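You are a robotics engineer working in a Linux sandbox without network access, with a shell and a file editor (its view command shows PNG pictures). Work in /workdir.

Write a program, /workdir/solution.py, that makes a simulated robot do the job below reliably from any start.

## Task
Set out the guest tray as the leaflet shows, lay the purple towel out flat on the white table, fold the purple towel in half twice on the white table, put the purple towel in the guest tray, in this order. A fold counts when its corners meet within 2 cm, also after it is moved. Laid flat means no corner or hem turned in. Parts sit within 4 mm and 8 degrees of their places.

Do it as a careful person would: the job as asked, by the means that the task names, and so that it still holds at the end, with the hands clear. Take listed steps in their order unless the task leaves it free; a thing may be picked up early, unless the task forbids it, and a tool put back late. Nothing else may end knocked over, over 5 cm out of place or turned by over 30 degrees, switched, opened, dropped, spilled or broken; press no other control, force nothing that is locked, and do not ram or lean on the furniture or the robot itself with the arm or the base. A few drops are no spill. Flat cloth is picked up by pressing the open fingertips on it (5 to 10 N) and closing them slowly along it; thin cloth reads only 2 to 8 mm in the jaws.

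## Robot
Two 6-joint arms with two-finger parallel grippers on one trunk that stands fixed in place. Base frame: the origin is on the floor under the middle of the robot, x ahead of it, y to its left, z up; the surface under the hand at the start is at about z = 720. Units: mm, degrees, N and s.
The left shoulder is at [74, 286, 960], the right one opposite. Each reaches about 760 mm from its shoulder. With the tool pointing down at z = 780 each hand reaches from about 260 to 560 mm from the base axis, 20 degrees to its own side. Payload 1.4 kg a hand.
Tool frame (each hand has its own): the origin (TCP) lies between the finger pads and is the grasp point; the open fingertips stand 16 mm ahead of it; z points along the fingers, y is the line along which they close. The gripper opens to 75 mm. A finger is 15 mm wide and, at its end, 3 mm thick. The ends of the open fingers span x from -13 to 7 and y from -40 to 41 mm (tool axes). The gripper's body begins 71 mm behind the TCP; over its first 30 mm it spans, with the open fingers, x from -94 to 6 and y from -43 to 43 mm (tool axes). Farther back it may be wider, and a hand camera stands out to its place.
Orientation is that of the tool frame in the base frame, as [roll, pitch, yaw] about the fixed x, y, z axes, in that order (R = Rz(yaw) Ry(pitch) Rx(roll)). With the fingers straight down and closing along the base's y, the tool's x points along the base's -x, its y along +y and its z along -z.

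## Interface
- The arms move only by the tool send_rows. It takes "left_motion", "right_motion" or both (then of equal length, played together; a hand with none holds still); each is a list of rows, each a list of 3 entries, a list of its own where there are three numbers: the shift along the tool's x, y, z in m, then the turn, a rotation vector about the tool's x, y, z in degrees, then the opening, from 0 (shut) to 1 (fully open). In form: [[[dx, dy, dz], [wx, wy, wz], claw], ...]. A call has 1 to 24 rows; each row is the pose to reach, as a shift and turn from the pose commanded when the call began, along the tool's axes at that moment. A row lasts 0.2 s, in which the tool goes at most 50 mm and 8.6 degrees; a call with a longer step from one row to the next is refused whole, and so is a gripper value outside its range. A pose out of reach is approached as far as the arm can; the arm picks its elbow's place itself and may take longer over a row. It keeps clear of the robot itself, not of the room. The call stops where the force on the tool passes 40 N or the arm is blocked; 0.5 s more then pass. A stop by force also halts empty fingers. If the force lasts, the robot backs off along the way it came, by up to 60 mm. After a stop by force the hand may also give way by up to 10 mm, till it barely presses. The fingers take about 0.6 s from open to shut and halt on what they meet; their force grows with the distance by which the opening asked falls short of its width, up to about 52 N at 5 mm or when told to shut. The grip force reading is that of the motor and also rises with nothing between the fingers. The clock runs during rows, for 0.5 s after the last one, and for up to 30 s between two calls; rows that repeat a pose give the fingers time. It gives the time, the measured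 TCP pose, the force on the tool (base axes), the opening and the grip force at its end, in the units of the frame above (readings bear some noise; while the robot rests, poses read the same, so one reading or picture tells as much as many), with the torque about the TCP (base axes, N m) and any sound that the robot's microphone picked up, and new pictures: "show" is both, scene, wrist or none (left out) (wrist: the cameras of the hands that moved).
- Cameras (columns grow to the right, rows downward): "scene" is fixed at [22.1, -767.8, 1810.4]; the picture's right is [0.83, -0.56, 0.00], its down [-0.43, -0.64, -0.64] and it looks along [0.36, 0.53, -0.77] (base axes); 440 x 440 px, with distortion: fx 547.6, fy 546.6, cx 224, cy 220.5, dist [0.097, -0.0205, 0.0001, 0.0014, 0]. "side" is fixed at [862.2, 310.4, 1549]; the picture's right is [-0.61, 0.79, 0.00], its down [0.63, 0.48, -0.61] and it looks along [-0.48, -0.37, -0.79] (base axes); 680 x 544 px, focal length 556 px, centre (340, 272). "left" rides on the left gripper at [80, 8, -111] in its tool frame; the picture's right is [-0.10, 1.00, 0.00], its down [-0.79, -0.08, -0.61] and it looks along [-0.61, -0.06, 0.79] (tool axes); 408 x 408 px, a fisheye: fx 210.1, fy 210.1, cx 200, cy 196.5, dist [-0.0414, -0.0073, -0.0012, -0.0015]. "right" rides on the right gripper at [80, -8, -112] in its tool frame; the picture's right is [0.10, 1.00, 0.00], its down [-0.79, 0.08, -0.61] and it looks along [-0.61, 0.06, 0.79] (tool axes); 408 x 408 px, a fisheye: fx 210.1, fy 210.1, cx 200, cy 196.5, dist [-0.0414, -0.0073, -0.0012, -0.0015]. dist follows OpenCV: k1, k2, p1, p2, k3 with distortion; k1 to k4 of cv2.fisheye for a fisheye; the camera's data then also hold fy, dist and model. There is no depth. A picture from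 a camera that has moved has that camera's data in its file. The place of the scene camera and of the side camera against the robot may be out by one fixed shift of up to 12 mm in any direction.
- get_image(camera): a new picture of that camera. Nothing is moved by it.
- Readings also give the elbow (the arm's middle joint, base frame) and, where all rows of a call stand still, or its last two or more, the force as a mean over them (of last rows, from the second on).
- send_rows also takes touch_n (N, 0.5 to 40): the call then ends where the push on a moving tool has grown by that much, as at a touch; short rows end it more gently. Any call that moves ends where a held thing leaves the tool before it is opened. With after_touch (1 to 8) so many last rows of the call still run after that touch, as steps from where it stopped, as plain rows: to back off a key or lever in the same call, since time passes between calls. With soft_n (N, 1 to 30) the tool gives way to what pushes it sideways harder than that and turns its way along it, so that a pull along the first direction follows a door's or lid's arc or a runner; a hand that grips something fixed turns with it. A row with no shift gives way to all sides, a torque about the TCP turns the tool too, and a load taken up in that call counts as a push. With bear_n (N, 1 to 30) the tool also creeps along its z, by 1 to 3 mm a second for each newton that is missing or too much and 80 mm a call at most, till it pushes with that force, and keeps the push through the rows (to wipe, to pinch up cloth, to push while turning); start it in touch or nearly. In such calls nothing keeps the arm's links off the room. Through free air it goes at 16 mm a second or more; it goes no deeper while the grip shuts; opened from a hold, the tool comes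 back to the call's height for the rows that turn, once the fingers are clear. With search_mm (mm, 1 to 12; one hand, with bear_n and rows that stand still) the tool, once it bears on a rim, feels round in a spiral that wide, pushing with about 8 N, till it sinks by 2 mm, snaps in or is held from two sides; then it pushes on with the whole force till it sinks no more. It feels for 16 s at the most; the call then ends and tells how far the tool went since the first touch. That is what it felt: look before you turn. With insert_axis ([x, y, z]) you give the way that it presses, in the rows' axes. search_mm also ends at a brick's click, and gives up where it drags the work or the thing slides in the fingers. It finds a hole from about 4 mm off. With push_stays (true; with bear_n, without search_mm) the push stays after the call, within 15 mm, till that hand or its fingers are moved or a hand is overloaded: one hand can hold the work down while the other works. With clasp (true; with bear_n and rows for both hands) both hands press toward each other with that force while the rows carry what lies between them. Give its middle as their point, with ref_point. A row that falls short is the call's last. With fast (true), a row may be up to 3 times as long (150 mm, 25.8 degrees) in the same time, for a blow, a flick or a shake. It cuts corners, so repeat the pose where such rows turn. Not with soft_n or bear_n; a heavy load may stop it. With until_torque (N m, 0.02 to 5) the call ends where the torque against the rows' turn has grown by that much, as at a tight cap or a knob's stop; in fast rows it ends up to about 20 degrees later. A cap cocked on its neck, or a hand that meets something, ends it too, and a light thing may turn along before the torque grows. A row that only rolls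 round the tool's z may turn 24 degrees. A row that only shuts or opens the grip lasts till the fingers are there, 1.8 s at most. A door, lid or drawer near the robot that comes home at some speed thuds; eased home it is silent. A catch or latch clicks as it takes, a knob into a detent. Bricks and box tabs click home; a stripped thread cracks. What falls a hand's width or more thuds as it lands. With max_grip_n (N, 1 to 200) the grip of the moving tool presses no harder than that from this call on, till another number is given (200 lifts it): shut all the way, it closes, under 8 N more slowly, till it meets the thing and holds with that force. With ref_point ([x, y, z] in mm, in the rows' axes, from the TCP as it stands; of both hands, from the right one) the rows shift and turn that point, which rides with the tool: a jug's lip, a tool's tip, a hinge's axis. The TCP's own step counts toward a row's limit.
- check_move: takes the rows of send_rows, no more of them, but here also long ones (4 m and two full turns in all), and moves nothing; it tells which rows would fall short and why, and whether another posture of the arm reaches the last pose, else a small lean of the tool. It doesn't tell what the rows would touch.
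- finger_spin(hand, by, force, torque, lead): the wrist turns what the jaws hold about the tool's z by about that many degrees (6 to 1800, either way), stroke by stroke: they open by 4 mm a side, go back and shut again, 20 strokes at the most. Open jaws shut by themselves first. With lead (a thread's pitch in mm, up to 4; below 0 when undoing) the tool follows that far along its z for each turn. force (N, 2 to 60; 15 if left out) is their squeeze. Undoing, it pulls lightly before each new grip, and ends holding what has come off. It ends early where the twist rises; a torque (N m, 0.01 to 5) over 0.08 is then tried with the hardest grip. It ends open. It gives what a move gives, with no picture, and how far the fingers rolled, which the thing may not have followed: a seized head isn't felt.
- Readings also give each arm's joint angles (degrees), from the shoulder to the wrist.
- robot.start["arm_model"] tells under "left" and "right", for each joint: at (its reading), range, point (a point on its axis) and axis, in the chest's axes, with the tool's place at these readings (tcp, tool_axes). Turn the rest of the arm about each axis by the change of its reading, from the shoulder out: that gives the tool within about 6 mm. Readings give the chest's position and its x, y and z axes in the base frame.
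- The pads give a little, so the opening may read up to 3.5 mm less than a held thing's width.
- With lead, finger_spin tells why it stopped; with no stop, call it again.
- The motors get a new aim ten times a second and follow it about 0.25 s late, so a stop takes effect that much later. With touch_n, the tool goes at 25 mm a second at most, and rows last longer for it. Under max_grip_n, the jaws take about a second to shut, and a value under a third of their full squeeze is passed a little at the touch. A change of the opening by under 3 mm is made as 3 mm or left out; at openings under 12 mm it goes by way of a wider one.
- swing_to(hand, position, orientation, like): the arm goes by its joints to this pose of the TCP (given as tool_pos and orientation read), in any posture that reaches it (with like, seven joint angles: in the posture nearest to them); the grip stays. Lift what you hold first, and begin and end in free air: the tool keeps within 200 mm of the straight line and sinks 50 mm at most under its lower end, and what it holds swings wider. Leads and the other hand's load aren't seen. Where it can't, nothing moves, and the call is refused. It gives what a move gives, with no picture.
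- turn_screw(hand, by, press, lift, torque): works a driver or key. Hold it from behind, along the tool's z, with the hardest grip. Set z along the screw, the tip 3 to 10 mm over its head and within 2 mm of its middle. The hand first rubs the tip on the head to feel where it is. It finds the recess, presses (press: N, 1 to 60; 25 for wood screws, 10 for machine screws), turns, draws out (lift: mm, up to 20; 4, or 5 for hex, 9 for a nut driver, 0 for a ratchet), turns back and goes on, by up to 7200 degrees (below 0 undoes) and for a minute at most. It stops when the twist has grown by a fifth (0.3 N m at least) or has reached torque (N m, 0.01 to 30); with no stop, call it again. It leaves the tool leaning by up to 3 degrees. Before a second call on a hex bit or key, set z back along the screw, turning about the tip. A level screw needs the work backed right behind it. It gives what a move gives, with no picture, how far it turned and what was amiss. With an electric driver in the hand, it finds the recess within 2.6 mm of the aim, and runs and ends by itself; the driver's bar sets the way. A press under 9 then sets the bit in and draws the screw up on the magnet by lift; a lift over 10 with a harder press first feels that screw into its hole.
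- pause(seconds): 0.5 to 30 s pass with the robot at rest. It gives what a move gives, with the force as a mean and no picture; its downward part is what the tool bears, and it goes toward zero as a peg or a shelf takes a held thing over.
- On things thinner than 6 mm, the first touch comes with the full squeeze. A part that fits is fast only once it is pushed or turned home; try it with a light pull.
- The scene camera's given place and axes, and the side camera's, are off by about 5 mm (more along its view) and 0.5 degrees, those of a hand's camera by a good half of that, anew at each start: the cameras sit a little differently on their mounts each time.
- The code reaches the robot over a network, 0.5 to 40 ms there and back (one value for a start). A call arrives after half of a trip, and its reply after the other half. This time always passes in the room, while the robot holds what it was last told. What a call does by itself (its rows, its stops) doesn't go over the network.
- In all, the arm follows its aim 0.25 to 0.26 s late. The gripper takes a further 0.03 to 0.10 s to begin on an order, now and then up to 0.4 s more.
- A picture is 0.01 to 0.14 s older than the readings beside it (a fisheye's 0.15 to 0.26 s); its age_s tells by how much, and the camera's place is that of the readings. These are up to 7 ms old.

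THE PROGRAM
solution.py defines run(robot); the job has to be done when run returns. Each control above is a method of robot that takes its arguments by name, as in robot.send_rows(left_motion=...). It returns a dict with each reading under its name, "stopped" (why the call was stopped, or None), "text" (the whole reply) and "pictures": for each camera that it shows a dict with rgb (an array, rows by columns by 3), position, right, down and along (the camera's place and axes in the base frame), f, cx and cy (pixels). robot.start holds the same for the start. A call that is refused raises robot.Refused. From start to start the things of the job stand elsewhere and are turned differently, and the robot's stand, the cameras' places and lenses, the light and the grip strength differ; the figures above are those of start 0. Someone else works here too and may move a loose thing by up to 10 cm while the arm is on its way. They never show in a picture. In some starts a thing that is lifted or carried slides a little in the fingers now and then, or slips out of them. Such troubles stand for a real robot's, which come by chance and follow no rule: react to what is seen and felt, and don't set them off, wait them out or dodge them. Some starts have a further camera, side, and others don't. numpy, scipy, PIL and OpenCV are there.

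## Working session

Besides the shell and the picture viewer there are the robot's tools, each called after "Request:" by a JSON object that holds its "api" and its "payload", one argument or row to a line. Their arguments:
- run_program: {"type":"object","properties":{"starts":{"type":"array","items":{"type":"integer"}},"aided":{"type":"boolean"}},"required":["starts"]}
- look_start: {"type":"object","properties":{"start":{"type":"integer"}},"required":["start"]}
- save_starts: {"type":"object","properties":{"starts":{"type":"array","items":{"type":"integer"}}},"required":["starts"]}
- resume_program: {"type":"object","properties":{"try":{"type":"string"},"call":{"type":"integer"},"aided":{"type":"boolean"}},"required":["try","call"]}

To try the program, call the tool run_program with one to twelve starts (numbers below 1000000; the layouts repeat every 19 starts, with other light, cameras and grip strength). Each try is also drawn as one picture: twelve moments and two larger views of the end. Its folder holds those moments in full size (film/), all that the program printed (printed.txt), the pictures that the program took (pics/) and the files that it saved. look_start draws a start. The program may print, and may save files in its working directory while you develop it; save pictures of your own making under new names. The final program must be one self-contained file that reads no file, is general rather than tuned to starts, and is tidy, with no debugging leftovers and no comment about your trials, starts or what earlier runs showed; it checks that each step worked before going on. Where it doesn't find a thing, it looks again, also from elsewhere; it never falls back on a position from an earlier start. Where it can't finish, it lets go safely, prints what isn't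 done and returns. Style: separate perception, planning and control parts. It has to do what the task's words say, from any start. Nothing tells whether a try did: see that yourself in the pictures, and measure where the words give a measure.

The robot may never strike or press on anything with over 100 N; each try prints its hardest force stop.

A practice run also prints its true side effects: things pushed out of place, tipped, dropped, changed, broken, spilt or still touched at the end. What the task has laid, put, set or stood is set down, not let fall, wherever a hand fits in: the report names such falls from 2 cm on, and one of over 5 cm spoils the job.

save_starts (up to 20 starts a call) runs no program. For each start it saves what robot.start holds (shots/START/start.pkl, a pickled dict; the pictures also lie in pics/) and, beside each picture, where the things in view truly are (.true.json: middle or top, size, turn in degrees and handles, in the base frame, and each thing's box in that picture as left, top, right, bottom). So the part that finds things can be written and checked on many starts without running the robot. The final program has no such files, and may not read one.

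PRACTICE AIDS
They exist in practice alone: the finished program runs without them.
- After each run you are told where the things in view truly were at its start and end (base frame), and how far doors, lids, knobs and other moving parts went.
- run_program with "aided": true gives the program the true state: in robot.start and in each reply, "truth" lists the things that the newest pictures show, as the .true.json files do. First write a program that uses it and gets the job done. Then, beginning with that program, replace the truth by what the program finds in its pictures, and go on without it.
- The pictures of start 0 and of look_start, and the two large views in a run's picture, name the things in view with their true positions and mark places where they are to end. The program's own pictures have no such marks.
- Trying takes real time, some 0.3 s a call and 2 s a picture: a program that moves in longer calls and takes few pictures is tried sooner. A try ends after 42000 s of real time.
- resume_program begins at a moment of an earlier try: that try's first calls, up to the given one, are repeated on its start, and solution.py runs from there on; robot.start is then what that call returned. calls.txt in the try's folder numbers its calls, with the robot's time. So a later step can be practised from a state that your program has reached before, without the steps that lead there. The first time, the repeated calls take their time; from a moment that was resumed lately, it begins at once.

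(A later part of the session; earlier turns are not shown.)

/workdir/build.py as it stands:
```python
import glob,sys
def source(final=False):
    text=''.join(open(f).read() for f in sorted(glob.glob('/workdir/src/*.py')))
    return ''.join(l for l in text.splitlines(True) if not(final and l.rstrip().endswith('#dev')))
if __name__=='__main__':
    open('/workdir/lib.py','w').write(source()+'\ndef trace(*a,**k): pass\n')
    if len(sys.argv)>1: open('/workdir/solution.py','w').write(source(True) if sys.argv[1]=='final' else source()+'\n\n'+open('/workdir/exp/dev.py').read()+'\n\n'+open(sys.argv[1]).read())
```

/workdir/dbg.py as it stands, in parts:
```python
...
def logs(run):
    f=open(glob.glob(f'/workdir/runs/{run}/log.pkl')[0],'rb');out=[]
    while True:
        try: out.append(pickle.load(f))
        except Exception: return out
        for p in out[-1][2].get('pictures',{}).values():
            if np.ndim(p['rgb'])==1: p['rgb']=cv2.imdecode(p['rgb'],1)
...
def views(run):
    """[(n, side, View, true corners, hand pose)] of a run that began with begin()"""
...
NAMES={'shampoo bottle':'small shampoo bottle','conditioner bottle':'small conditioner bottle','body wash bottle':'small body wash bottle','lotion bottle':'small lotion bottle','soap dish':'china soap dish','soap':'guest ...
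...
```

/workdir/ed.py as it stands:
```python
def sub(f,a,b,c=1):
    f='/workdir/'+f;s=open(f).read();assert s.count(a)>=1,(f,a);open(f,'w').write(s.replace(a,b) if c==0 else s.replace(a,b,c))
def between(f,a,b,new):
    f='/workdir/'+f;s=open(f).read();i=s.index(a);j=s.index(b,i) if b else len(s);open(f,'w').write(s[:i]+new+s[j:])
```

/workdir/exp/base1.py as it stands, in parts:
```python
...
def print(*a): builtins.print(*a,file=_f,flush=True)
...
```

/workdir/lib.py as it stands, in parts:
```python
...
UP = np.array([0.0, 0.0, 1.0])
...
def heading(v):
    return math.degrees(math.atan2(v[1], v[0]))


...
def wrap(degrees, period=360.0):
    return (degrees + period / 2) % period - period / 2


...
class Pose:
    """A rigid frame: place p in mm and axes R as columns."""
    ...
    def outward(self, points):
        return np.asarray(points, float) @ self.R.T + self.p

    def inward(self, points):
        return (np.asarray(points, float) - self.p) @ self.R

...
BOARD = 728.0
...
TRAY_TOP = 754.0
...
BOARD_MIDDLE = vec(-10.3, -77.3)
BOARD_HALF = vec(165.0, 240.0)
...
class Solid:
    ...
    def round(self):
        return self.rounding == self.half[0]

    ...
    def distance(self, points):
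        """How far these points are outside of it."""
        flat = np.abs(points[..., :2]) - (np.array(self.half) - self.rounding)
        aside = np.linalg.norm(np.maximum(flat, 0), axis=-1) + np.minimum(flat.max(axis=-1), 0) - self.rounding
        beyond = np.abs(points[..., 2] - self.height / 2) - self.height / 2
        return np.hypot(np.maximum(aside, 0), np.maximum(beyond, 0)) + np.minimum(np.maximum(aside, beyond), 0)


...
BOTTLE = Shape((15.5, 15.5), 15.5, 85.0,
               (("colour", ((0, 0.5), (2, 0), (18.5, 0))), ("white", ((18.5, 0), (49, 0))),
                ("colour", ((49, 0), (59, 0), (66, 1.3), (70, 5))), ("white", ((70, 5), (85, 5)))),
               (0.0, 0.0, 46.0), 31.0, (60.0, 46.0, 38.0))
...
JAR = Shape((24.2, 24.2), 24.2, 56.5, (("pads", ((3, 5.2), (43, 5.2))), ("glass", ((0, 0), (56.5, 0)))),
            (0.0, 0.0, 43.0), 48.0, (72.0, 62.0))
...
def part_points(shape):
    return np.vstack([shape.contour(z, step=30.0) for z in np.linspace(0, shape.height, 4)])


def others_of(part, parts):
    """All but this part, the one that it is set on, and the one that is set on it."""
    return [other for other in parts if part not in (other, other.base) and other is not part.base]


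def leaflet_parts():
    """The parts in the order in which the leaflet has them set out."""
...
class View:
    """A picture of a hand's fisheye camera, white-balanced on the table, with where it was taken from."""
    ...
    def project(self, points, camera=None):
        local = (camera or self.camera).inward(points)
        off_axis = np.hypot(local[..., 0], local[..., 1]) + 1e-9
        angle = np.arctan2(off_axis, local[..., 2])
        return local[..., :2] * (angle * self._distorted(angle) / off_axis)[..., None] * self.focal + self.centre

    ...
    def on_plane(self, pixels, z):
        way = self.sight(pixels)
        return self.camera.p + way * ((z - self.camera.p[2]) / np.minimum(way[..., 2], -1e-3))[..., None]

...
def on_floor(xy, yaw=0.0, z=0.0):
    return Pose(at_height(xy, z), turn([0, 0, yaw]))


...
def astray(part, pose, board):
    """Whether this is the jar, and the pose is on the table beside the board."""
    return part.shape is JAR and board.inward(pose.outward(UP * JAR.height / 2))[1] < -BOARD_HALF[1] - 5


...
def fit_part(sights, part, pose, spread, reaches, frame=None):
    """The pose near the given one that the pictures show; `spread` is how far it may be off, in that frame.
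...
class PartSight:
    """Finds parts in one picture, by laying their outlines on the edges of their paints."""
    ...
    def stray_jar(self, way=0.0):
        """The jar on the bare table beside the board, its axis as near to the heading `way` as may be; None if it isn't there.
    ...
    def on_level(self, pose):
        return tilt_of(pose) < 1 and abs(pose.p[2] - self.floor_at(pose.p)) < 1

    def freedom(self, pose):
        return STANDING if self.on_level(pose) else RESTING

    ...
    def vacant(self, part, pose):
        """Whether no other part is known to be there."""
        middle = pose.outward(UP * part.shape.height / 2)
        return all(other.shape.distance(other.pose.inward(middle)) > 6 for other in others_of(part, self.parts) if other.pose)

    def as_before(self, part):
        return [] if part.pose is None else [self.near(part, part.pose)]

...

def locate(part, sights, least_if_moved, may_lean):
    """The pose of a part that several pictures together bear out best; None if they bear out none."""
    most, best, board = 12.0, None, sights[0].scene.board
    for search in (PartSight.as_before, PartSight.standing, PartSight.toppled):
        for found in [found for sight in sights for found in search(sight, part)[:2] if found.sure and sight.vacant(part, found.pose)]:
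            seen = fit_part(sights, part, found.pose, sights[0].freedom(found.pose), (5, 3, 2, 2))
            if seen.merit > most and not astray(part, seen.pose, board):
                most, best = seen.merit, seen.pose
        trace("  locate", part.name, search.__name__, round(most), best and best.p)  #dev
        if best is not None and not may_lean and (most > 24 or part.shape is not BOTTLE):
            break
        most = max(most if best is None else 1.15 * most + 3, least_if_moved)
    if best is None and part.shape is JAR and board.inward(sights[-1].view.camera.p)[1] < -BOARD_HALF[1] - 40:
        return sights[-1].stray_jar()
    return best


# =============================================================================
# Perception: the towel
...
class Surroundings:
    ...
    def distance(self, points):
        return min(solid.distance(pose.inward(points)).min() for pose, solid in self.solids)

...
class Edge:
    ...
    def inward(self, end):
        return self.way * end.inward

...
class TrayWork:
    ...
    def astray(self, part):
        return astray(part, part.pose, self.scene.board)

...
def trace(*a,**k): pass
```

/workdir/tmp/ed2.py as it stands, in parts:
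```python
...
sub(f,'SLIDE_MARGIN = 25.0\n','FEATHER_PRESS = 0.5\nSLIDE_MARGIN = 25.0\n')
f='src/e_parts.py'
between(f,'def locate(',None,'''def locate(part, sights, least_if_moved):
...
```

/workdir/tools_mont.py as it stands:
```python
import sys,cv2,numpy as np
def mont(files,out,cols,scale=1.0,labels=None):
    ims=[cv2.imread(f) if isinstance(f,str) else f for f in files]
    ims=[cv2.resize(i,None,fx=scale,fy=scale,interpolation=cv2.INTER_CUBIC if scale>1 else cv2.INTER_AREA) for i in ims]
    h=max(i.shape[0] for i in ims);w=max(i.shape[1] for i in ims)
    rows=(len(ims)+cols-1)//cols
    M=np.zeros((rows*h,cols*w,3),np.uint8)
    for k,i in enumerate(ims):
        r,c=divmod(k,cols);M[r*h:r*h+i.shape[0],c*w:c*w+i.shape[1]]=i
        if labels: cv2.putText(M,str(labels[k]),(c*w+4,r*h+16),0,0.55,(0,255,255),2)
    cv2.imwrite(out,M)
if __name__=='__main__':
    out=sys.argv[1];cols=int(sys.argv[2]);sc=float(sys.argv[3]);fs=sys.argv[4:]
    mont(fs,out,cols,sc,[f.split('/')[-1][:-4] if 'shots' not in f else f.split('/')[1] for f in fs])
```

```bash
cd /workdir; python - <<'E'
from ed import *
f='src/e_parts.py'
between(f,'def locate(part, sights','    return best\n','''def locate(part, sights, least_if_moved, may_lean):
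    """The pose of a part that several pictures together bear out best; None if they bear out none."""
    most, best = 12.0, None
    for search in (PartSight.as_before, PartSight.standing, PartSight.toppled):
        if search is PartSight.toppled and part.shape is JAR and best is None:
            for sight in reversed(sights):
                pose = sight.stray_jar()
                if pose is not None and sight.clear_of_board(pose.outward(UP * JAR.height / 2)):
                    return pose
        for found in [found for sight in sights for found in search(sight, part)[:2] if found.sure and sight.vacant(part, found.pose)]:
            seen = fit_part(sights, part, found.pose, sights[0].freedom(found.pose), (5, 3, 2, 2))
            if seen.merit > most and sights[0].may_rest(part, seen.pose):
                most, best = seen.merit, seen.pose
        trace("  locate", part.name, search.__name__, round(most), best and best.p)  #dev
        if best is not None and not may_lean and (most > 24 or part.shape is not BOTTLE):
            break
        most = max(most if best is None else 1.15 * most + 3, least_if_moved)
''')
sub(f,'''    def as_before(self, part):''','''    def may_rest(self, part, pose):
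        """The jar is so faint that other things can look like it; it can't hover, or lie within one of them."""
        if part.shape is not JAR or self.on_level(pose):
            return not astray(part, pose, self.scene.board)
        points = pose.outward(part_points(JAR))
        gaps = [other.shape.distance(other.pose.inward(points)).min() for other in others_of(part, self.parts) if other.pose]
        return points[:, 2].min() < TRAY_TOP + 3 and min(gaps, default=0) > -5 and not astray(part, pose, self.scene.board)

    def clear_of_board(self, point):
        """Whether what is seen at this point can't be the top of a jar that stands on the board."""
        top = self.view.on_plane(self.view.project(point[None]), BOARD + JAR.height)[0]
        return self.scene.board.inward(top)[1] < -BOARD_HALF[1] - 5

    def as_before(self, part):''')
E
tail -25 src/e_parts.py; cat ed.py; python build.py; cat > t167.py <<'E'
import lib,sys,glob,pickle,re
from lib import *
from dbg import logs,NAMES
np.set_printoptions(precision=0,suppress=True,linewidth=200)
def stream(fn):
    f=open(fn,'rb')
    while True:
        try: yield pickle.load(f)
        except Exception: return
class S: pass
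def load(run):
    L=logs(run);W=[];out=[]
    for x in stream(f'runs/{run}/views.pkl'):
        if x['side']!='right': continue
        v=View(L[x['n']][2]['pictures']['right'],Pose(*x['camera']),Pose(*x['mount']),x['opening'],W);v.n=x['n'];v.tag=x['tag'];v.truth=x['truth']
        sc=S();sc.tray=Pose(*x['tray']);sc.board=sc.tray@on_floor(BOARD_MIDDLE);v.scene=sc;out.append(v)
    return out
def parts_of(v):
    P=leaflet_parts()
    for p in P:
        t=v.truth[NAMES[p.name]];p.pose=None if p.shape is JAR else on_floor(t['centre'],t['yaw']+90,t['foot_top_z'][0])
    return P
if __name__=='__main__':
  for d in sorted(glob.glob('runs/056_start*')):
    m=re.search(r'#(\d+) .*FORCED jar (\w+)',open(d+'/out.txt').read())
    if not m: continue
    V=[v for v in load(d[5:]) if v.n>int(m[1]) and 'survey' in v.tag][:6];o=[]
    for v in V:
        s=PartSight(v,v.scene,parts_of(v));p=s.stray_jar();c=v.truth[NAMES['jar']]['centre']
        o.append('none' if p is None else f"{(p.outward(UP*28.25)-c)[:2]}{round(heading(p.R[:,2]))}{'' if s.clear_of_board(p.outward(UP*28.25)) else '!'}")
    print(d[-3:],m[2],v.scene.board.inward(c)[:2],'axis',round(wrap(v.truth[NAMES['jar']]['yaw']+90,180)),*o)
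E
python t167.py
```

```text
def set_down(sights, part):
    """The part where the hand has left it, or as far from there as the fingers may have pushed it."""
    shifts = [vec(0, 0, 0)] + [at_height(10 * direction(way), 0) for way in range(0, 360, 90)]
    sightings = [fit_part(sights, part, part.pose.shifted(shift), RESTING, (8, 5, 3, 2, 2)) for shift in shifts]
    return max(sightings, key=lambda sighting: sighting.merit + (8 if sighting is sightings[0] else 0))


def locate(part, sights, least_if_moved, may_lean):
    """The pose of a part that several pictures together bear out best; None if they bear out none."""
    most, best = 12.0, None
    for search in (PartSight.as_before, PartSight.standing, PartSight.toppled):
        if search is PartSight.toppled and part.shape is JAR and best is None:
            for sight in reversed(sights):
                pose = sight.stray_jar()
                if pose is not None and sight.clear_of_board(pose.outward(UP * JAR.height / 2)):
                    return pose
        for found in [found for sight in sights for found in search(sight, part)[:2] if found.sure and sight.vacant(part, found.pose)]:
            seen = fit_part(sights, part, found.pose, sights[0].freedom(found.pose), (5, 3, 2, 2))
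            if seen.merit > most and sights[0].may_rest(part, seen.pose):
                most, best = seen.merit, seen.pose
        trace("  locate", part.name, search.__name__, round(most), best and best.p)  #dev
        if best is not None and not may_lean and (most > 24 or part.shape is not BOTTLE):
            break
        most = max(most if best is None else 1.15 * most + 3, least_if_moved)
    return best
def sub(f,a,b,c=1):
    f='/workdir/'+f;s=open(f).read();assert s.count(a)>=1,(f,a);open(f,'w').write(s.replace(a,b) if c==0 else s.replace(a,b,c))
def between(f,a,b,new):
    f='/workdir/'+f;s=open(f).read();i=s.index(a);j=s.index(b,i) if b else len(s);open(f,'w').write(s[:i]+new+s[j:])
380 stand [ -73. -336.] axis -34 [-0. -3.]0 [-3. -2.]0 [165.  86.]54! [18.  4.]17 [-1. -2.]0 none
381 lie [  -2. -307.] axis -68 [-0.  0.]21 [102.  47.]0! [ 3. -0.]0 [96. 54.]0! [-3. -7.]0 none
382 lie [ -78. -290.] axis 46 [-1.  1.]0 [-0. -3.]-42 [ 3. -1.]-43 [ 1. -3.]-44 [1. 1.]0 [-1. -9.]-44
384 lie [ -31. -283.] axis 50 [-2. -4.]50 [-2. -3.]-35 [ 1. -4.]0 [-0. -2.]0 [-2. -2.]51 none
385 lie [ -53. -349.] axis 35 [-5.  0.]-51 [-3. -4.]-53 [ 9. 18.]-8 [11.  1.]-47 [-2. -3.]0 none
387 lie [ -43. -398.] axis -18 [ 1. -4.]0 [-5. -4.]0 [10. 26.]67 [-1. -6.]0 [-1.  1.]-12 none
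390 lie [  41. -355.] axis 32 [1. 2.]34 [69. 99.]0! [ 2. 18.]0 [1. 3.]29 [-0. -0.]-58 none
392 stand [ -65. -310.] axis -59 [ 1. -4.]51 [-4. -3.]0 [ 2. -3.]44 [-5. -4.]0 [ 1. -3.]51 [-5. -2.]0
```

```bash
cd /workdir; ls; wc -l src/*.py; cat exp/e44.py
```

```text
build.py
dbg.py
dry.py
dsum.sh
ed.py
exp
lastrun.py
lib.py
pics
pics.py
runs
shots
solution.py
src
start0
t1.py
t10.py
t100.py
t101.py
t102.py
t103.py
t104.py
t105.py
t106.py
t107.py
t108.py
t109.py
t11.py
t110.py
t111.py
t112.py
t113.py
t114.py
t115.py
t116.py
t117.py
t118.py
t119.py
t12.py
t120.py
t121.py
t122.py
t123.py
t124.py
t125.py
t126.py
t127.py
t128.py
t129.py
t13.py
t130.py
t131.py
t132.py
t133.py
t134.py
t135.py
t136.py
t137.py
t138.py
t139.py
t14.py
t140.py
t141.py
t142.py
t15.py
t150.py
t151.py
t152.py
t153.py
t154.py
t155.py
t156.py
t157.py
t158.py
t159.py
t16.py
t160.py
t161.py
t162.py
t163.py
t164.py
t165.py
t166.py
t167.py
t17.py
t18.py
t2.py
t20.py
t21.py
t22.py
t23.py
t24.py
t25.py
t26.py
t27.py
t28.py
t29.py
t3.py
t30.py
t31.py
t32.py
t33.py
t34.py
t35.py
t36.py
t37.py
t38.py
t39.py
t4.py
t40.py
t41.py
t42.py
t43.py
t44.py
t45.py
t46.py
t47.py
t48.py
t49.py
t5.py
t50.py
t51.py
t52.py
t53.py
t54.py
t55.py
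t6.py
t60.py
t61.py
t62.py
t63.py
t64.py
t65.py
t66.py
t67.py
t68.py
t69.py
t7.py
t70.py
t71.py
t72.py
t73.py
t74.py
t75.py
t76.py
t77.py
t78.py
t8.py
t80.py
t81.py
t82.py
t83.py
t84.py
t85.py
t86.py
t87.py
t88.py
t89.py
t9.py
t90.py
t91.py
t92.py
t93.py
t94.py
t95.py
t96.py
t97.py
t98.py
t99.py
tmp
tools_mont.py
    96 src/a_geometry.py
    39 src/b_shapes.py
    90 src/b_shapes_parts.py
   182 src/c_camera.py
   100 src/d_tray.py
   310 src/e_parts.py
   167 src/f_towel.py
   126 src/g_kinematics.py
    55 src/h_plan.py
   193 src/i0_part_plan.py
   338 src/i_towel_plan.py
   229 src/j_control.py
   100 src/k_scene.py
   376 src/l_parts.py
   330 src/m_towel.py
    28 src/z_run.py
  2759 total
def force_stray(rec, w, part, kind, rng):
    """puts the part on the table beside the board, and forgets where"""
    plan, kept = w.plan, []
    def forced(p, aside=False):
        if p is not part: return plan(p, aside)
        around = w.around(p)
        for _ in range(12):
            if not kept:
                xy = w.scene.board.outward((rng.uniform(-110, 60), rng.uniform(*{'lie': (-470, -275), 'stand': (-340, -275), 'far': (-470, -400)}[kind]), 0))
                kept.append(on_floor(xy, 0, TABLE) if kind != 'lie' else lying(p.shape, at_height(xy, TABLE + p.shape.half[0]), rng.uniform(0, 360)))
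            ways = [(Pose(UP * z, hand_axes(yaw, lean)), p.shape.grip_width) for z in (43, 50) for lean in (0, 45, -45, 55, -55, 35, -35) for yaw in range(0, 360, 15)]
            for g in plan_grasps(p, ways, kept[0], w.arm.model, around)[:3]:
                if w.reaches(p.pose @ g.grip) and w.reaches(g.target @ g.grip): return g
            kept.clear()
        raise Trouble('no way to force')
    w.plan = forced
    try: w.move_part(part, aside=True)
    finally: w.plan = plan
    rec.mark('FORCED', part.name, kind, w.scene.board.inward(kept[0].outward(UP * part.shape.height / 2)), round(heading(kept[0].R[:, 2])))
    if rec.fake:
        where = [part.pose if kind == 'far' else lying(JAR, at_height(part.pose.outward(UP * 28), 744.2), heading(part.pose.R[:, 2]))]; loc = locate; rel = w.release
        def r(): rel(); where[0] = part.pose
        w.release = r; globals()['locate'] = lambda p, *a: where[0] if p is part else loc(p, *a); PartSight.stray_jar = lambda s, way=0: where[0]
    part.pose = None
def report(rec, part, tag):
    q = rec.truth[NAMES[part.name]]; rec.mark(tag, part.name, np.round(q['centre']), 'tilt', q['tilt'], 'yaw', round(q['yaw']), 'est', part.pose and (fmt(part.pose.outward(UP * part.shape.height / 2) - q['centre']), round(tilt_of(part.pose)), round(heading(part.pose.R[:, 2]))))
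class Placed(Exception): pass
def experiment(robot):
    rec = Recorder(robot); REC[:] = [rec]; rec.fake = getattr(type(robot), 'fake', False)
    if rec.fake: fake_all(rec)
    body = Body(rec); scene = Scene(body); scene.get_ready(); w = TrayWork(body, scene); rng = np.random.default_rng(START)
    part = w.parts[START % 4] if START % 6 == 5 else w.parts[6]; w.parts.remove(part); w.parts.insert(0, part)
    survey, check = w.survey, w.check_seat
    def s(v):
        try: survey(v)
        finally: report(rec, part, 'SURVEY')
    def c(p):
        check(p); report(rec, part, 'PLACED'); raise Placed
    w.survey, w.check_seat = s, c
    globals().update(MOST_TROUBLES=4, MOST_MOVES=7)
    try:
        w.survey(OVER_BOARD); force_stray(rec, w, part, {2: 'stand', 5: 'far'}.get(START % 6, 'lie'), rng); w.set_out()
    except Placed: pass
    except Trouble as t: rec.mark('STOPPED', t)
    rec.mark('DONE'); rec.flush_view()
```

```bash
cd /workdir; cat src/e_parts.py
```

```text
# =============================================================================
# Perception: the parts
# =============================================================================

STANDING = vec(12.0, 12.0, 0.05, 0.05, 0.05, 12.0)
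RESTING = vec(8.0, 8.0, 4.0, 8.0, 8.0, 12.0)
IN_FINGERS = vec(4.0, 0.4, 3.0, 0.5, 3.0, 0.5)
HELD_BY_WALL = vec(4.0, 0.4, 3.0, 0.5, 0.4, 0.5)
# In the board's frame: how far to the right a dropped part is looked for, and where the table ends toward the robot.
ROLLED_Y, TABLE_EDGE_X = -680.0, -190.0


def standing_solids(tray, parts):
    """(pose, solid) of the tray's walls and of those parts whose place is known."""
    x, y = TRAY_HALF - TRAY_WALL / 2
    walls = [((0, at), (TRAY_HALF[0], TRAY_WALL / 2)) for at in (-y, DIVIDER_Y, y)]
    walls += [((at, 0), (TRAY_WALL / 2, TRAY_HALF[1])) for at in (-x, x)]
    return ([(tray @ on_floor(middle, z=BOARD), Solid(half, 0.0, TRAY_TOP - BOARD)) for middle, half in walls]
            + [(part.pose, part.shape) for part in parts if part.pose is not None])


def tilt_of(pose):
    return math.degrees(math.acos(np.clip(pose.R[2, 2], -1, 1)))


def lying(shape, middle, way):
    """The pose of a round part that lies on its side, with its middle there and its top toward the heading `way`."""
    return Pose(middle, turn([0, 0, way]) @ turn([0, 90, 0])) @ Pose(UP * -shape.height / 2)


def astray(part, pose, board):
    """Whether this is the jar, and the pose is on the table beside the board."""
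    return part.shape is JAR and board.inward(pose.outward(UP * JAR.height / 2))[1] < -BOARD_HALF[1] - 5


def silhouette(shape, eye, spacing, sunk=0.0):
    """Points on the outlines of a shape's pieces as they are seen from `eye`, their directions, and their paints.

    What is lower than `sunk` is hidden by the rim of a seat.
    """
    along = unit(UP * shape.height / 2 - eye)
    right = unit(np.cross(along, [0.3, 0.9, 0.1]))
    axes = np.array([right, np.cross(along, right), along]).T

    def flat(points):
        local = (points - eye) @ axes
        return local[:, :2] / np.maximum(local[:, 2:], 5.0)

    outline, in_front = [], []
    for paint, contours in sorted(shape.pieces, key=lambda piece: abs(np.mean(piece[1], axis=0)[0] - eye[2])):
        corners = np.vstack([shape.contour(max(z, sunk), inset) for z, inset in contours])
        corners = corners[cv2.convexHull(flat(corners).astype(np.float32), returnPoints=False)[:, 0]]
        sides = np.roll(corners, -1, axis=0) - corners
        hull = flat(corners)
        hull_sides = np.roll(hull, -1, axis=0) - hull
        lengths = np.linalg.norm(hull_sides, axis=1) + 1e-12
        marks = np.arange(0.0, lengths.sum(), spacing)
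        index = np.searchsorted(np.cumsum(lengths), marks, side="right")
        points = corners[index] + sides[index] * (1 - (np.cumsum(lengths)[index] - marks) / lengths[index])[:, None]
        shown = np.ones(len(points), bool)
        for normals, offsets in in_front if paint != "glass" else ():
            shown &= (flat(points) @ normals.T - offsets).max(axis=1) > spacing / 2
        normals = np.c_[hull_sides[:, 1], -hull_sides[:, 0]] / lengths[:, None]
        if paint != "glass":
            in_front.append((normals, np.sum(normals * hull, axis=1)))
        outline += [(point, unit(side), paint) for point, side in zip(points[shown], sides[index][shown])]
    return [np.array(column) for column in zip(*outline)]


@dataclass
class Sighting:
    """A part's pose in a picture, with the number of outline points that bear it out and of those in sight."""

    pose: Pose
    agreeing: int
    in_sight: int
    usual_share: float

    @property
    def merit(self):
        return self.agreeing - self.usual_share * self.in_sight

    @property
    def sure(self):
        return self.agreeing > 22 and self.merit > 0


def fit_part(sights, part, pose, spread, reaches, frame=None):
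    """The pose near the given one that the pictures show; `spread` is how far it may be off, in that frame.

    Without a frame the part is taken to rest on something.
    """
    rests, frame = frame is None, frame or Pose(pose.outward(UP * part.shape.height / 2))
    local = frame.inverse() @ pose

    def pose_at(values):
        return frame @ Pose().nudged(values) @ local

    def edges_at(values):
        traces, normals, in_sight, rates = zip(*[sight.edges(part, pose_at, values) for sight in sights])
        cuts = np.cumsum([len(own) for own in normals])[:-1]
        return (lambda v: np.vstack([pixels_at(v) for pixels_at in traces]), np.vstack(normals), np.concatenate(in_sight),
                lambda spots: np.vstack([rate(own) for rate, own in zip(rates, np.split(spots, cuts))]))

    fit = fit_edges(edges_at, spread, reaches)
    pose = pose_at(fit.values)
    if rests and spread[2] > 1:
        pose = max(sights, key=lambda sight: sight.view.shows(sight.view.project(pose.p[None]))[0]).above_floor(part, pose)
    return Sighting(pose, fit.agreeing, fit.in_sight, {JAR: 0.27, BOTTLE: 0.38}.get(part.shape, 0.5))


class PartSight:
    """Finds parts in one picture, by laying their outlines on the edges of their paints."""

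    def __init__(self, view, scene, parts):
        self.view, self.scene, self.parts = view, scene, parts
        self.pale = ((view.saturation < np.interp(view.value, (70, 130), (0.09, 0.17))) & (view.value > 62)).astype(np.float32)
        whiteness = view.rgb.min(axis=2)
        milkiness = 0.4 * cv2.GaussianBlur(whiteness, (0, 0), 0.8) - 250 * view.saturation
        anything = np.ones_like(self.pale)
        self.paints = {"white": (whiteness, self.pale, 1 - self.pale), "pads": (milkiness, self.pale, anything),
                       "glass": (milkiness, (view.saturation > 0.07).astype(np.float32), anything)}

    def paint(self, paint, part):
        """How much of a paint each pixel has, which pixels are of it, and which may be next to it."""
        name = part.name if paint == "colour" else paint
        if name not in self.paints:
            mask = self.view.coloured(part.hue, *part.hue_range)
            self.paints[name] = self.view.rgb @ np.cos(np.radians(part.hue - vec(0, 120, 240))).astype(np.float32), mask, 1 - mask
        return self.paints[name]

    def blocked(self, points, part):
        """Which of these points lie behind another part or a wall of the tray."""
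        ways = self.view.camera.p - points
        rays = points[:, None] + ways[:, None] / np.linalg.norm(ways, axis=1)[:, None, None] * np.arange(3.0, 130, 7)[:, None]
        solids = standing_solids(self.scene.tray, [other for other in self.parts if other is not part])
        return np.any([solid.distance(pose.inward(rays)).min(axis=1) < 1.0 for pose, solid in solids], axis=0)

    def edges(self, part, pose_at, values):
        """The part's outline at pose_at(values), as fit_edges wants it."""
        view, now = self.view, pose_at(values)
        off_seat = self.scene.tray.inward(now.p) - part.seat
        sunk = part.depth - max(off_seat[2], 0) - 1 if norm(off_seat[:2]) < 8 and part.base is None else 0.0
        points, ways, painted = silhouette(part.shape, now.inward(view.camera.p), 2.0 / view.focal[0], sunk)
        pixels = view.project(now.outward(points))
        normals = outward_normals(pixels, view.project(now.outward(points + 0.3 * ways)))
        in_sight = view.shows(pixels) & view.shows(pixels + 2 * normals) & ~self.blocked(now.outward(points), part)

        def rate(spots):
            rating = np.zeros(spots.shape[:2])
            for paint in set(painted):
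                amount, mask, beside = self.paint(paint, part)
                own = painted == paint
                at, out = spots[own], normals[own, None]
                inside, outside = sample(amount, at - 2.2 * out), sample(amount, at + 2.2 * out)
                apart = (sample(beside, at + 2.2 * out) > 0.5) | (outside < 0.72 * inside)
                step = sample(amount, at - 0.9 * out) - sample(amount, at + 0.9 * out)
                rating[own] = (step - 5) * (sample(mask, at - 2.2 * out) > 0.5) * apart
            return rating

        return lambda v: view.project(pose_at(v).outward(points)), normals, in_sight, rate

    def fit(self, part, pose, spread, reaches, frame=None):
        return fit_part([self], part, pose, spread, reaches, frame)

    def board_grid(self, xs, ys, z, cell):
        flat = np.stack(np.meshgrid(np.arange(*xs, cell), np.arange(*ys, cell), indexing="ij"), axis=-1)
        return self.scene.board.outward(np.dstack([flat, np.full(flat.shape[:2], z)]))

    def candidates(self, part, z, count):
        """Places at this height where the picture shows a spot of the part's paint and size."""
        view, cell = self.view, 3.0
        grid = self.board_grid((-240.0, 215.0), (ROLLED_Y if part.shape is BOTTLE else -350.0, 260.0), z, cell)
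        pixels = view.project(grid)
        evidence = sample(self.pale if part.hue is None else self.paint("colour", part)[1], pixels) * view.shows(pixels)
        if part.hue is None:
            evidence *= np.all(np.abs(self.scene.board.inward(view.on_plane(pixels, BOARD))[..., :2]) < BOARD_HALF - 4, axis=-1)
        elif part.shape is LID:
            evidence *= np.any(np.abs(self.scene.tray.inward(view.on_plane(pixels, TRAY_TOP - 8))[..., :2]) > TRAY_HALF + 8, axis=-1)
        blur = min(part.shape.half) / cell * 0.55
        spots = cv2.GaussianBlur(evidence, (0, 0), blur) - 0.5 * cv2.GaussianBlur(evidence, (0, 0), 2.5 * blur)
        peaks = np.argwhere((spots == ndimage.maximum_filter(spots, 9)) & (spots > 0.12))
        return [grid[i, j] for i, j in sorted(peaks, key=lambda peak: -spots[tuple(peak)])[:count]]

    def floor_at(self, place):
        in_tray = np.all(np.abs(self.scene.tray.inward(place)[:2]) < TRAY_HALF)
        return TRAY_FLOOR if in_tray else BOARD if np.all(np.abs(self.scene.board.inward(place)[:2]) < BOARD_HALF) else TABLE

    def above_floor(self, part, pose):
        """The pose drawn toward the camera till nothing of the part is under the floor."""
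        depth = max(self.floor_at(point) - point[2] for point in pose.outward(part_points(part.shape)))
        way = self.view.camera.p - pose.p
        return pose.shifted(way / way[2] * max(depth - 1, 0))

    def standing(self, part):
        """Sightings of a part that stands upright anywhere, the best first."""
        shape = part.shape
        yaws = (0.0,) if shape.round else np.arange(0.0, 180.0, 22.5)
        sightings = [self.fit(part, on_floor(place, yaw, self.floor_at(place)), STANDING, (10, 7, 5, 3, 2))
                     for place in self.candidates(part, BOARD + 0.7 * shape.height, 4) for yaw in yaws]
        return sorted(sightings, key=lambda sighting: -sighting.merit)

    def toppled(self, part):
        """Sightings of a part that lies or leans anywhere, the best first."""
        shape = part.shape
        tilts = (0.0, 15.0) if shape.height < 50 else (30.0, 60.0, 88.0)
        sightings = []
        for place in self.candidates(part, TRAY_TOP, 2):
            for axes in [turn([0, 0, yaw]) @ turn([0, tilt, 0]) for tilt in tilts for yaw in range(0, 360, 30)]:
                middle = place + unit(self.view.camera.p - place) * 25 * max(axes[2, 2] - 0.3, 0) * (shape.height > 50)
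                sightings.append(self.fit(part, Pose(middle - axes[:, 2] * 0.65 * shape.height, axes), 2 * RESTING, (12, 8, 5)))
        sightings = sorted(sightings, key=lambda sighting: -sighting.merit)[:8]
        sightings = [self.fit(part, sighting.pose, 2 * RESTING, (7, 5, 3, 2, 2)) for sighting in sightings]
        return sorted(sightings, key=lambda sighting: -sighting.merit)

    def stray_jar(self, way=0.0):
        """The jar on the bare table beside the board, its axis as near to the heading `way` as may be; None if it isn't there.

        Its outline is too faint there to be fitted. It is told by its fine lines, and lies across those of its pads.
        """
        view, cell = self.view, 1.0
        grid = self.board_grid((TABLE_EDGE_X, 165.0), (ROLLED_Y, -BOARD_HALF[1]), TABLE + JAR.half[0], cell)
        pixels = view.project(grid)
        bare = sample(cv2.erode(self.pale * (1 - view.hidden), np.ones((7, 7))), pixels) > 0.9
        bare &= self.scene.board.inward(view.on_plane(pixels, TABLE))[..., 0] > TABLE_EDGE_X + 12
        if bare.sum() < 5000:
            return None
        fine = sample(cv2.GaussianBlur(view.grey, (0, 0), 0.8) - cv2.GaussianBlur(view.grey, (0, 0), 1.8), pixels) * bare
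        lines = np.abs(fine) > max(5 * np.median(np.abs(fine[bare])), 1.5)
        density = cv2.GaussianBlur(lines.astype(np.float32), (0, 0), 16 / cell)
        middle = grid[np.unravel_index(density.argmax(), density.shape)]
        trace("  stray", round(float(density.max()) * 100), middle)  #dev
        if density.max() < 0.15:
            return None
        for _ in range(3):
            own = grid[lines & (np.linalg.norm(grid - middle, axis=-1) < 44)]
            middle = np.percentile(own, (2, 98), axis=0).mean(axis=0)
        along_x, along_y = np.gradient(fine)
        slopes = (along_x + 1j * along_y)[np.linalg.norm(grid - middle, axis=-1) < 14] ** 2
        trace("  stripes", middle, round(abs(slopes.sum()) / np.abs(slopes).sum() * 100), round(np.angle(slopes.sum(), deg=True) / 2))  #dev
        if abs(slopes.sum()) > 0.4 * np.abs(slopes).sum():
            way += wrap(self.scene.board.yaw + np.angle(slopes.sum(), deg=True) / 2 - way, 180)
        return lying(JAR, middle, way)

    def on_level(self, pose):
        return tilt_of(pose) < 1 and abs(pose.p[2] - self.floor_at(pose.p)) < 1

    def freedom(self, pose):
        return STANDING if self.on_level(pose) else RESTING

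    def near(self, part, pose):
        """The part at this pose, or near there."""
        return self.fit(part, pose, self.freedom(pose), (8, 5, 3, 2, 2))

    def vacant(self, part, pose):
        """Whether no other part is known to be there."""
        middle = pose.outward(UP * part.shape.height / 2)
        return all(other.shape.distance(other.pose.inward(middle)) > 6 for other in others_of(part, self.parts) if other.pose)

    def may_rest(self, part, pose):
        """The jar is so faint that other things can look like it; it can't hover, or lie within one of them."""
        if part.shape is not JAR or self.on_level(pose):
            return not astray(part, pose, self.scene.board)
        points = pose.outward(part_points(JAR))
        gaps = [other.shape.distance(other.pose.inward(points)).min() for other in others_of(part, self.parts) if other.pose]
        return points[:, 2].min() < TRAY_TOP + 3 and min(gaps, default=0) > -5 and not astray(part, pose, self.scene.board)

    def clear_of_board(self, point):
        """Whether what is seen at this point can't be the top of a jar that stands on the board."""
        top = self.view.on_plane(self.view.project(point[None]), BOARD + JAR.height)[0]
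        return self.scene.board.inward(top)[1] < -BOARD_HALF[1] - 5

    def as_before(self, part):
        return [] if part.pose is None else [self.near(part, part.pose)]

    def in_fingers(self, part, held):
        """The part as the fingers have it, given how they had it before; it may have slid."""
        hand, spread = self.view.hand, HELD_BY_WALL if part.shape is DISH else IN_FINGERS
        slides = [vec(0, 0, 0), UP * -7, UP * -14, UP * -22]
        sightings = [self.fit(part, (hand @ held).shifted(slide), spread, (7, 5, 3, 2, 2), hand) for slide in slides]
        return max(sightings, key=lambda sighting: sighting.merit * (1.1 if sighting is sightings[0] else 1))


def set_down(sights, part):
    """The part where the hand has left it, or as far from there as the fingers may have pushed it."""
    shifts = [vec(0, 0, 0)] + [at_height(10 * direction(way), 0) for way in range(0, 360, 90)]
    sightings = [fit_part(sights, part, part.pose.shifted(shift), RESTING, (8, 5, 3, 2, 2)) for shift in shifts]
    return max(sightings, key=lambda sighting: sighting.merit + (8 if sighting is sightings[0] else 0))


def locate(part, sights, least_if_moved, may_lean):
    """The pose of a part that several pictures together bear out best; None if they bear out none."""
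    most, best = 12.0, None
    for search in (PartSight.as_before, PartSight.standing, PartSight.toppled):
        if search is PartSight.toppled and part.shape is JAR and best is None:
            for sight in reversed(sights):
                pose = sight.stray_jar()
                if pose is not None and sight.clear_of_board(pose.outward(UP * JAR.height / 2)):
                    return pose
        for found in [found for sight in sights for found in search(sight, part)[:2] if found.sure and sight.vacant(part, found.pose)]:
            seen = fit_part(sights, part, found.pose, sights[0].freedom(found.pose), (5, 3, 2, 2))
            if seen.merit > most and sights[0].may_rest(part, seen.pose):
                most, best = seen.merit, seen.pose
        trace("  locate", part.name, search.__name__, round(most), best and best.p)  #dev
        if best is not None and not may_lean and (most > 24 or part.shape is not BOTTLE):
            break
        most = max(most if best is None else 1.15 * most + 3, least_if_moved)
    return best
```

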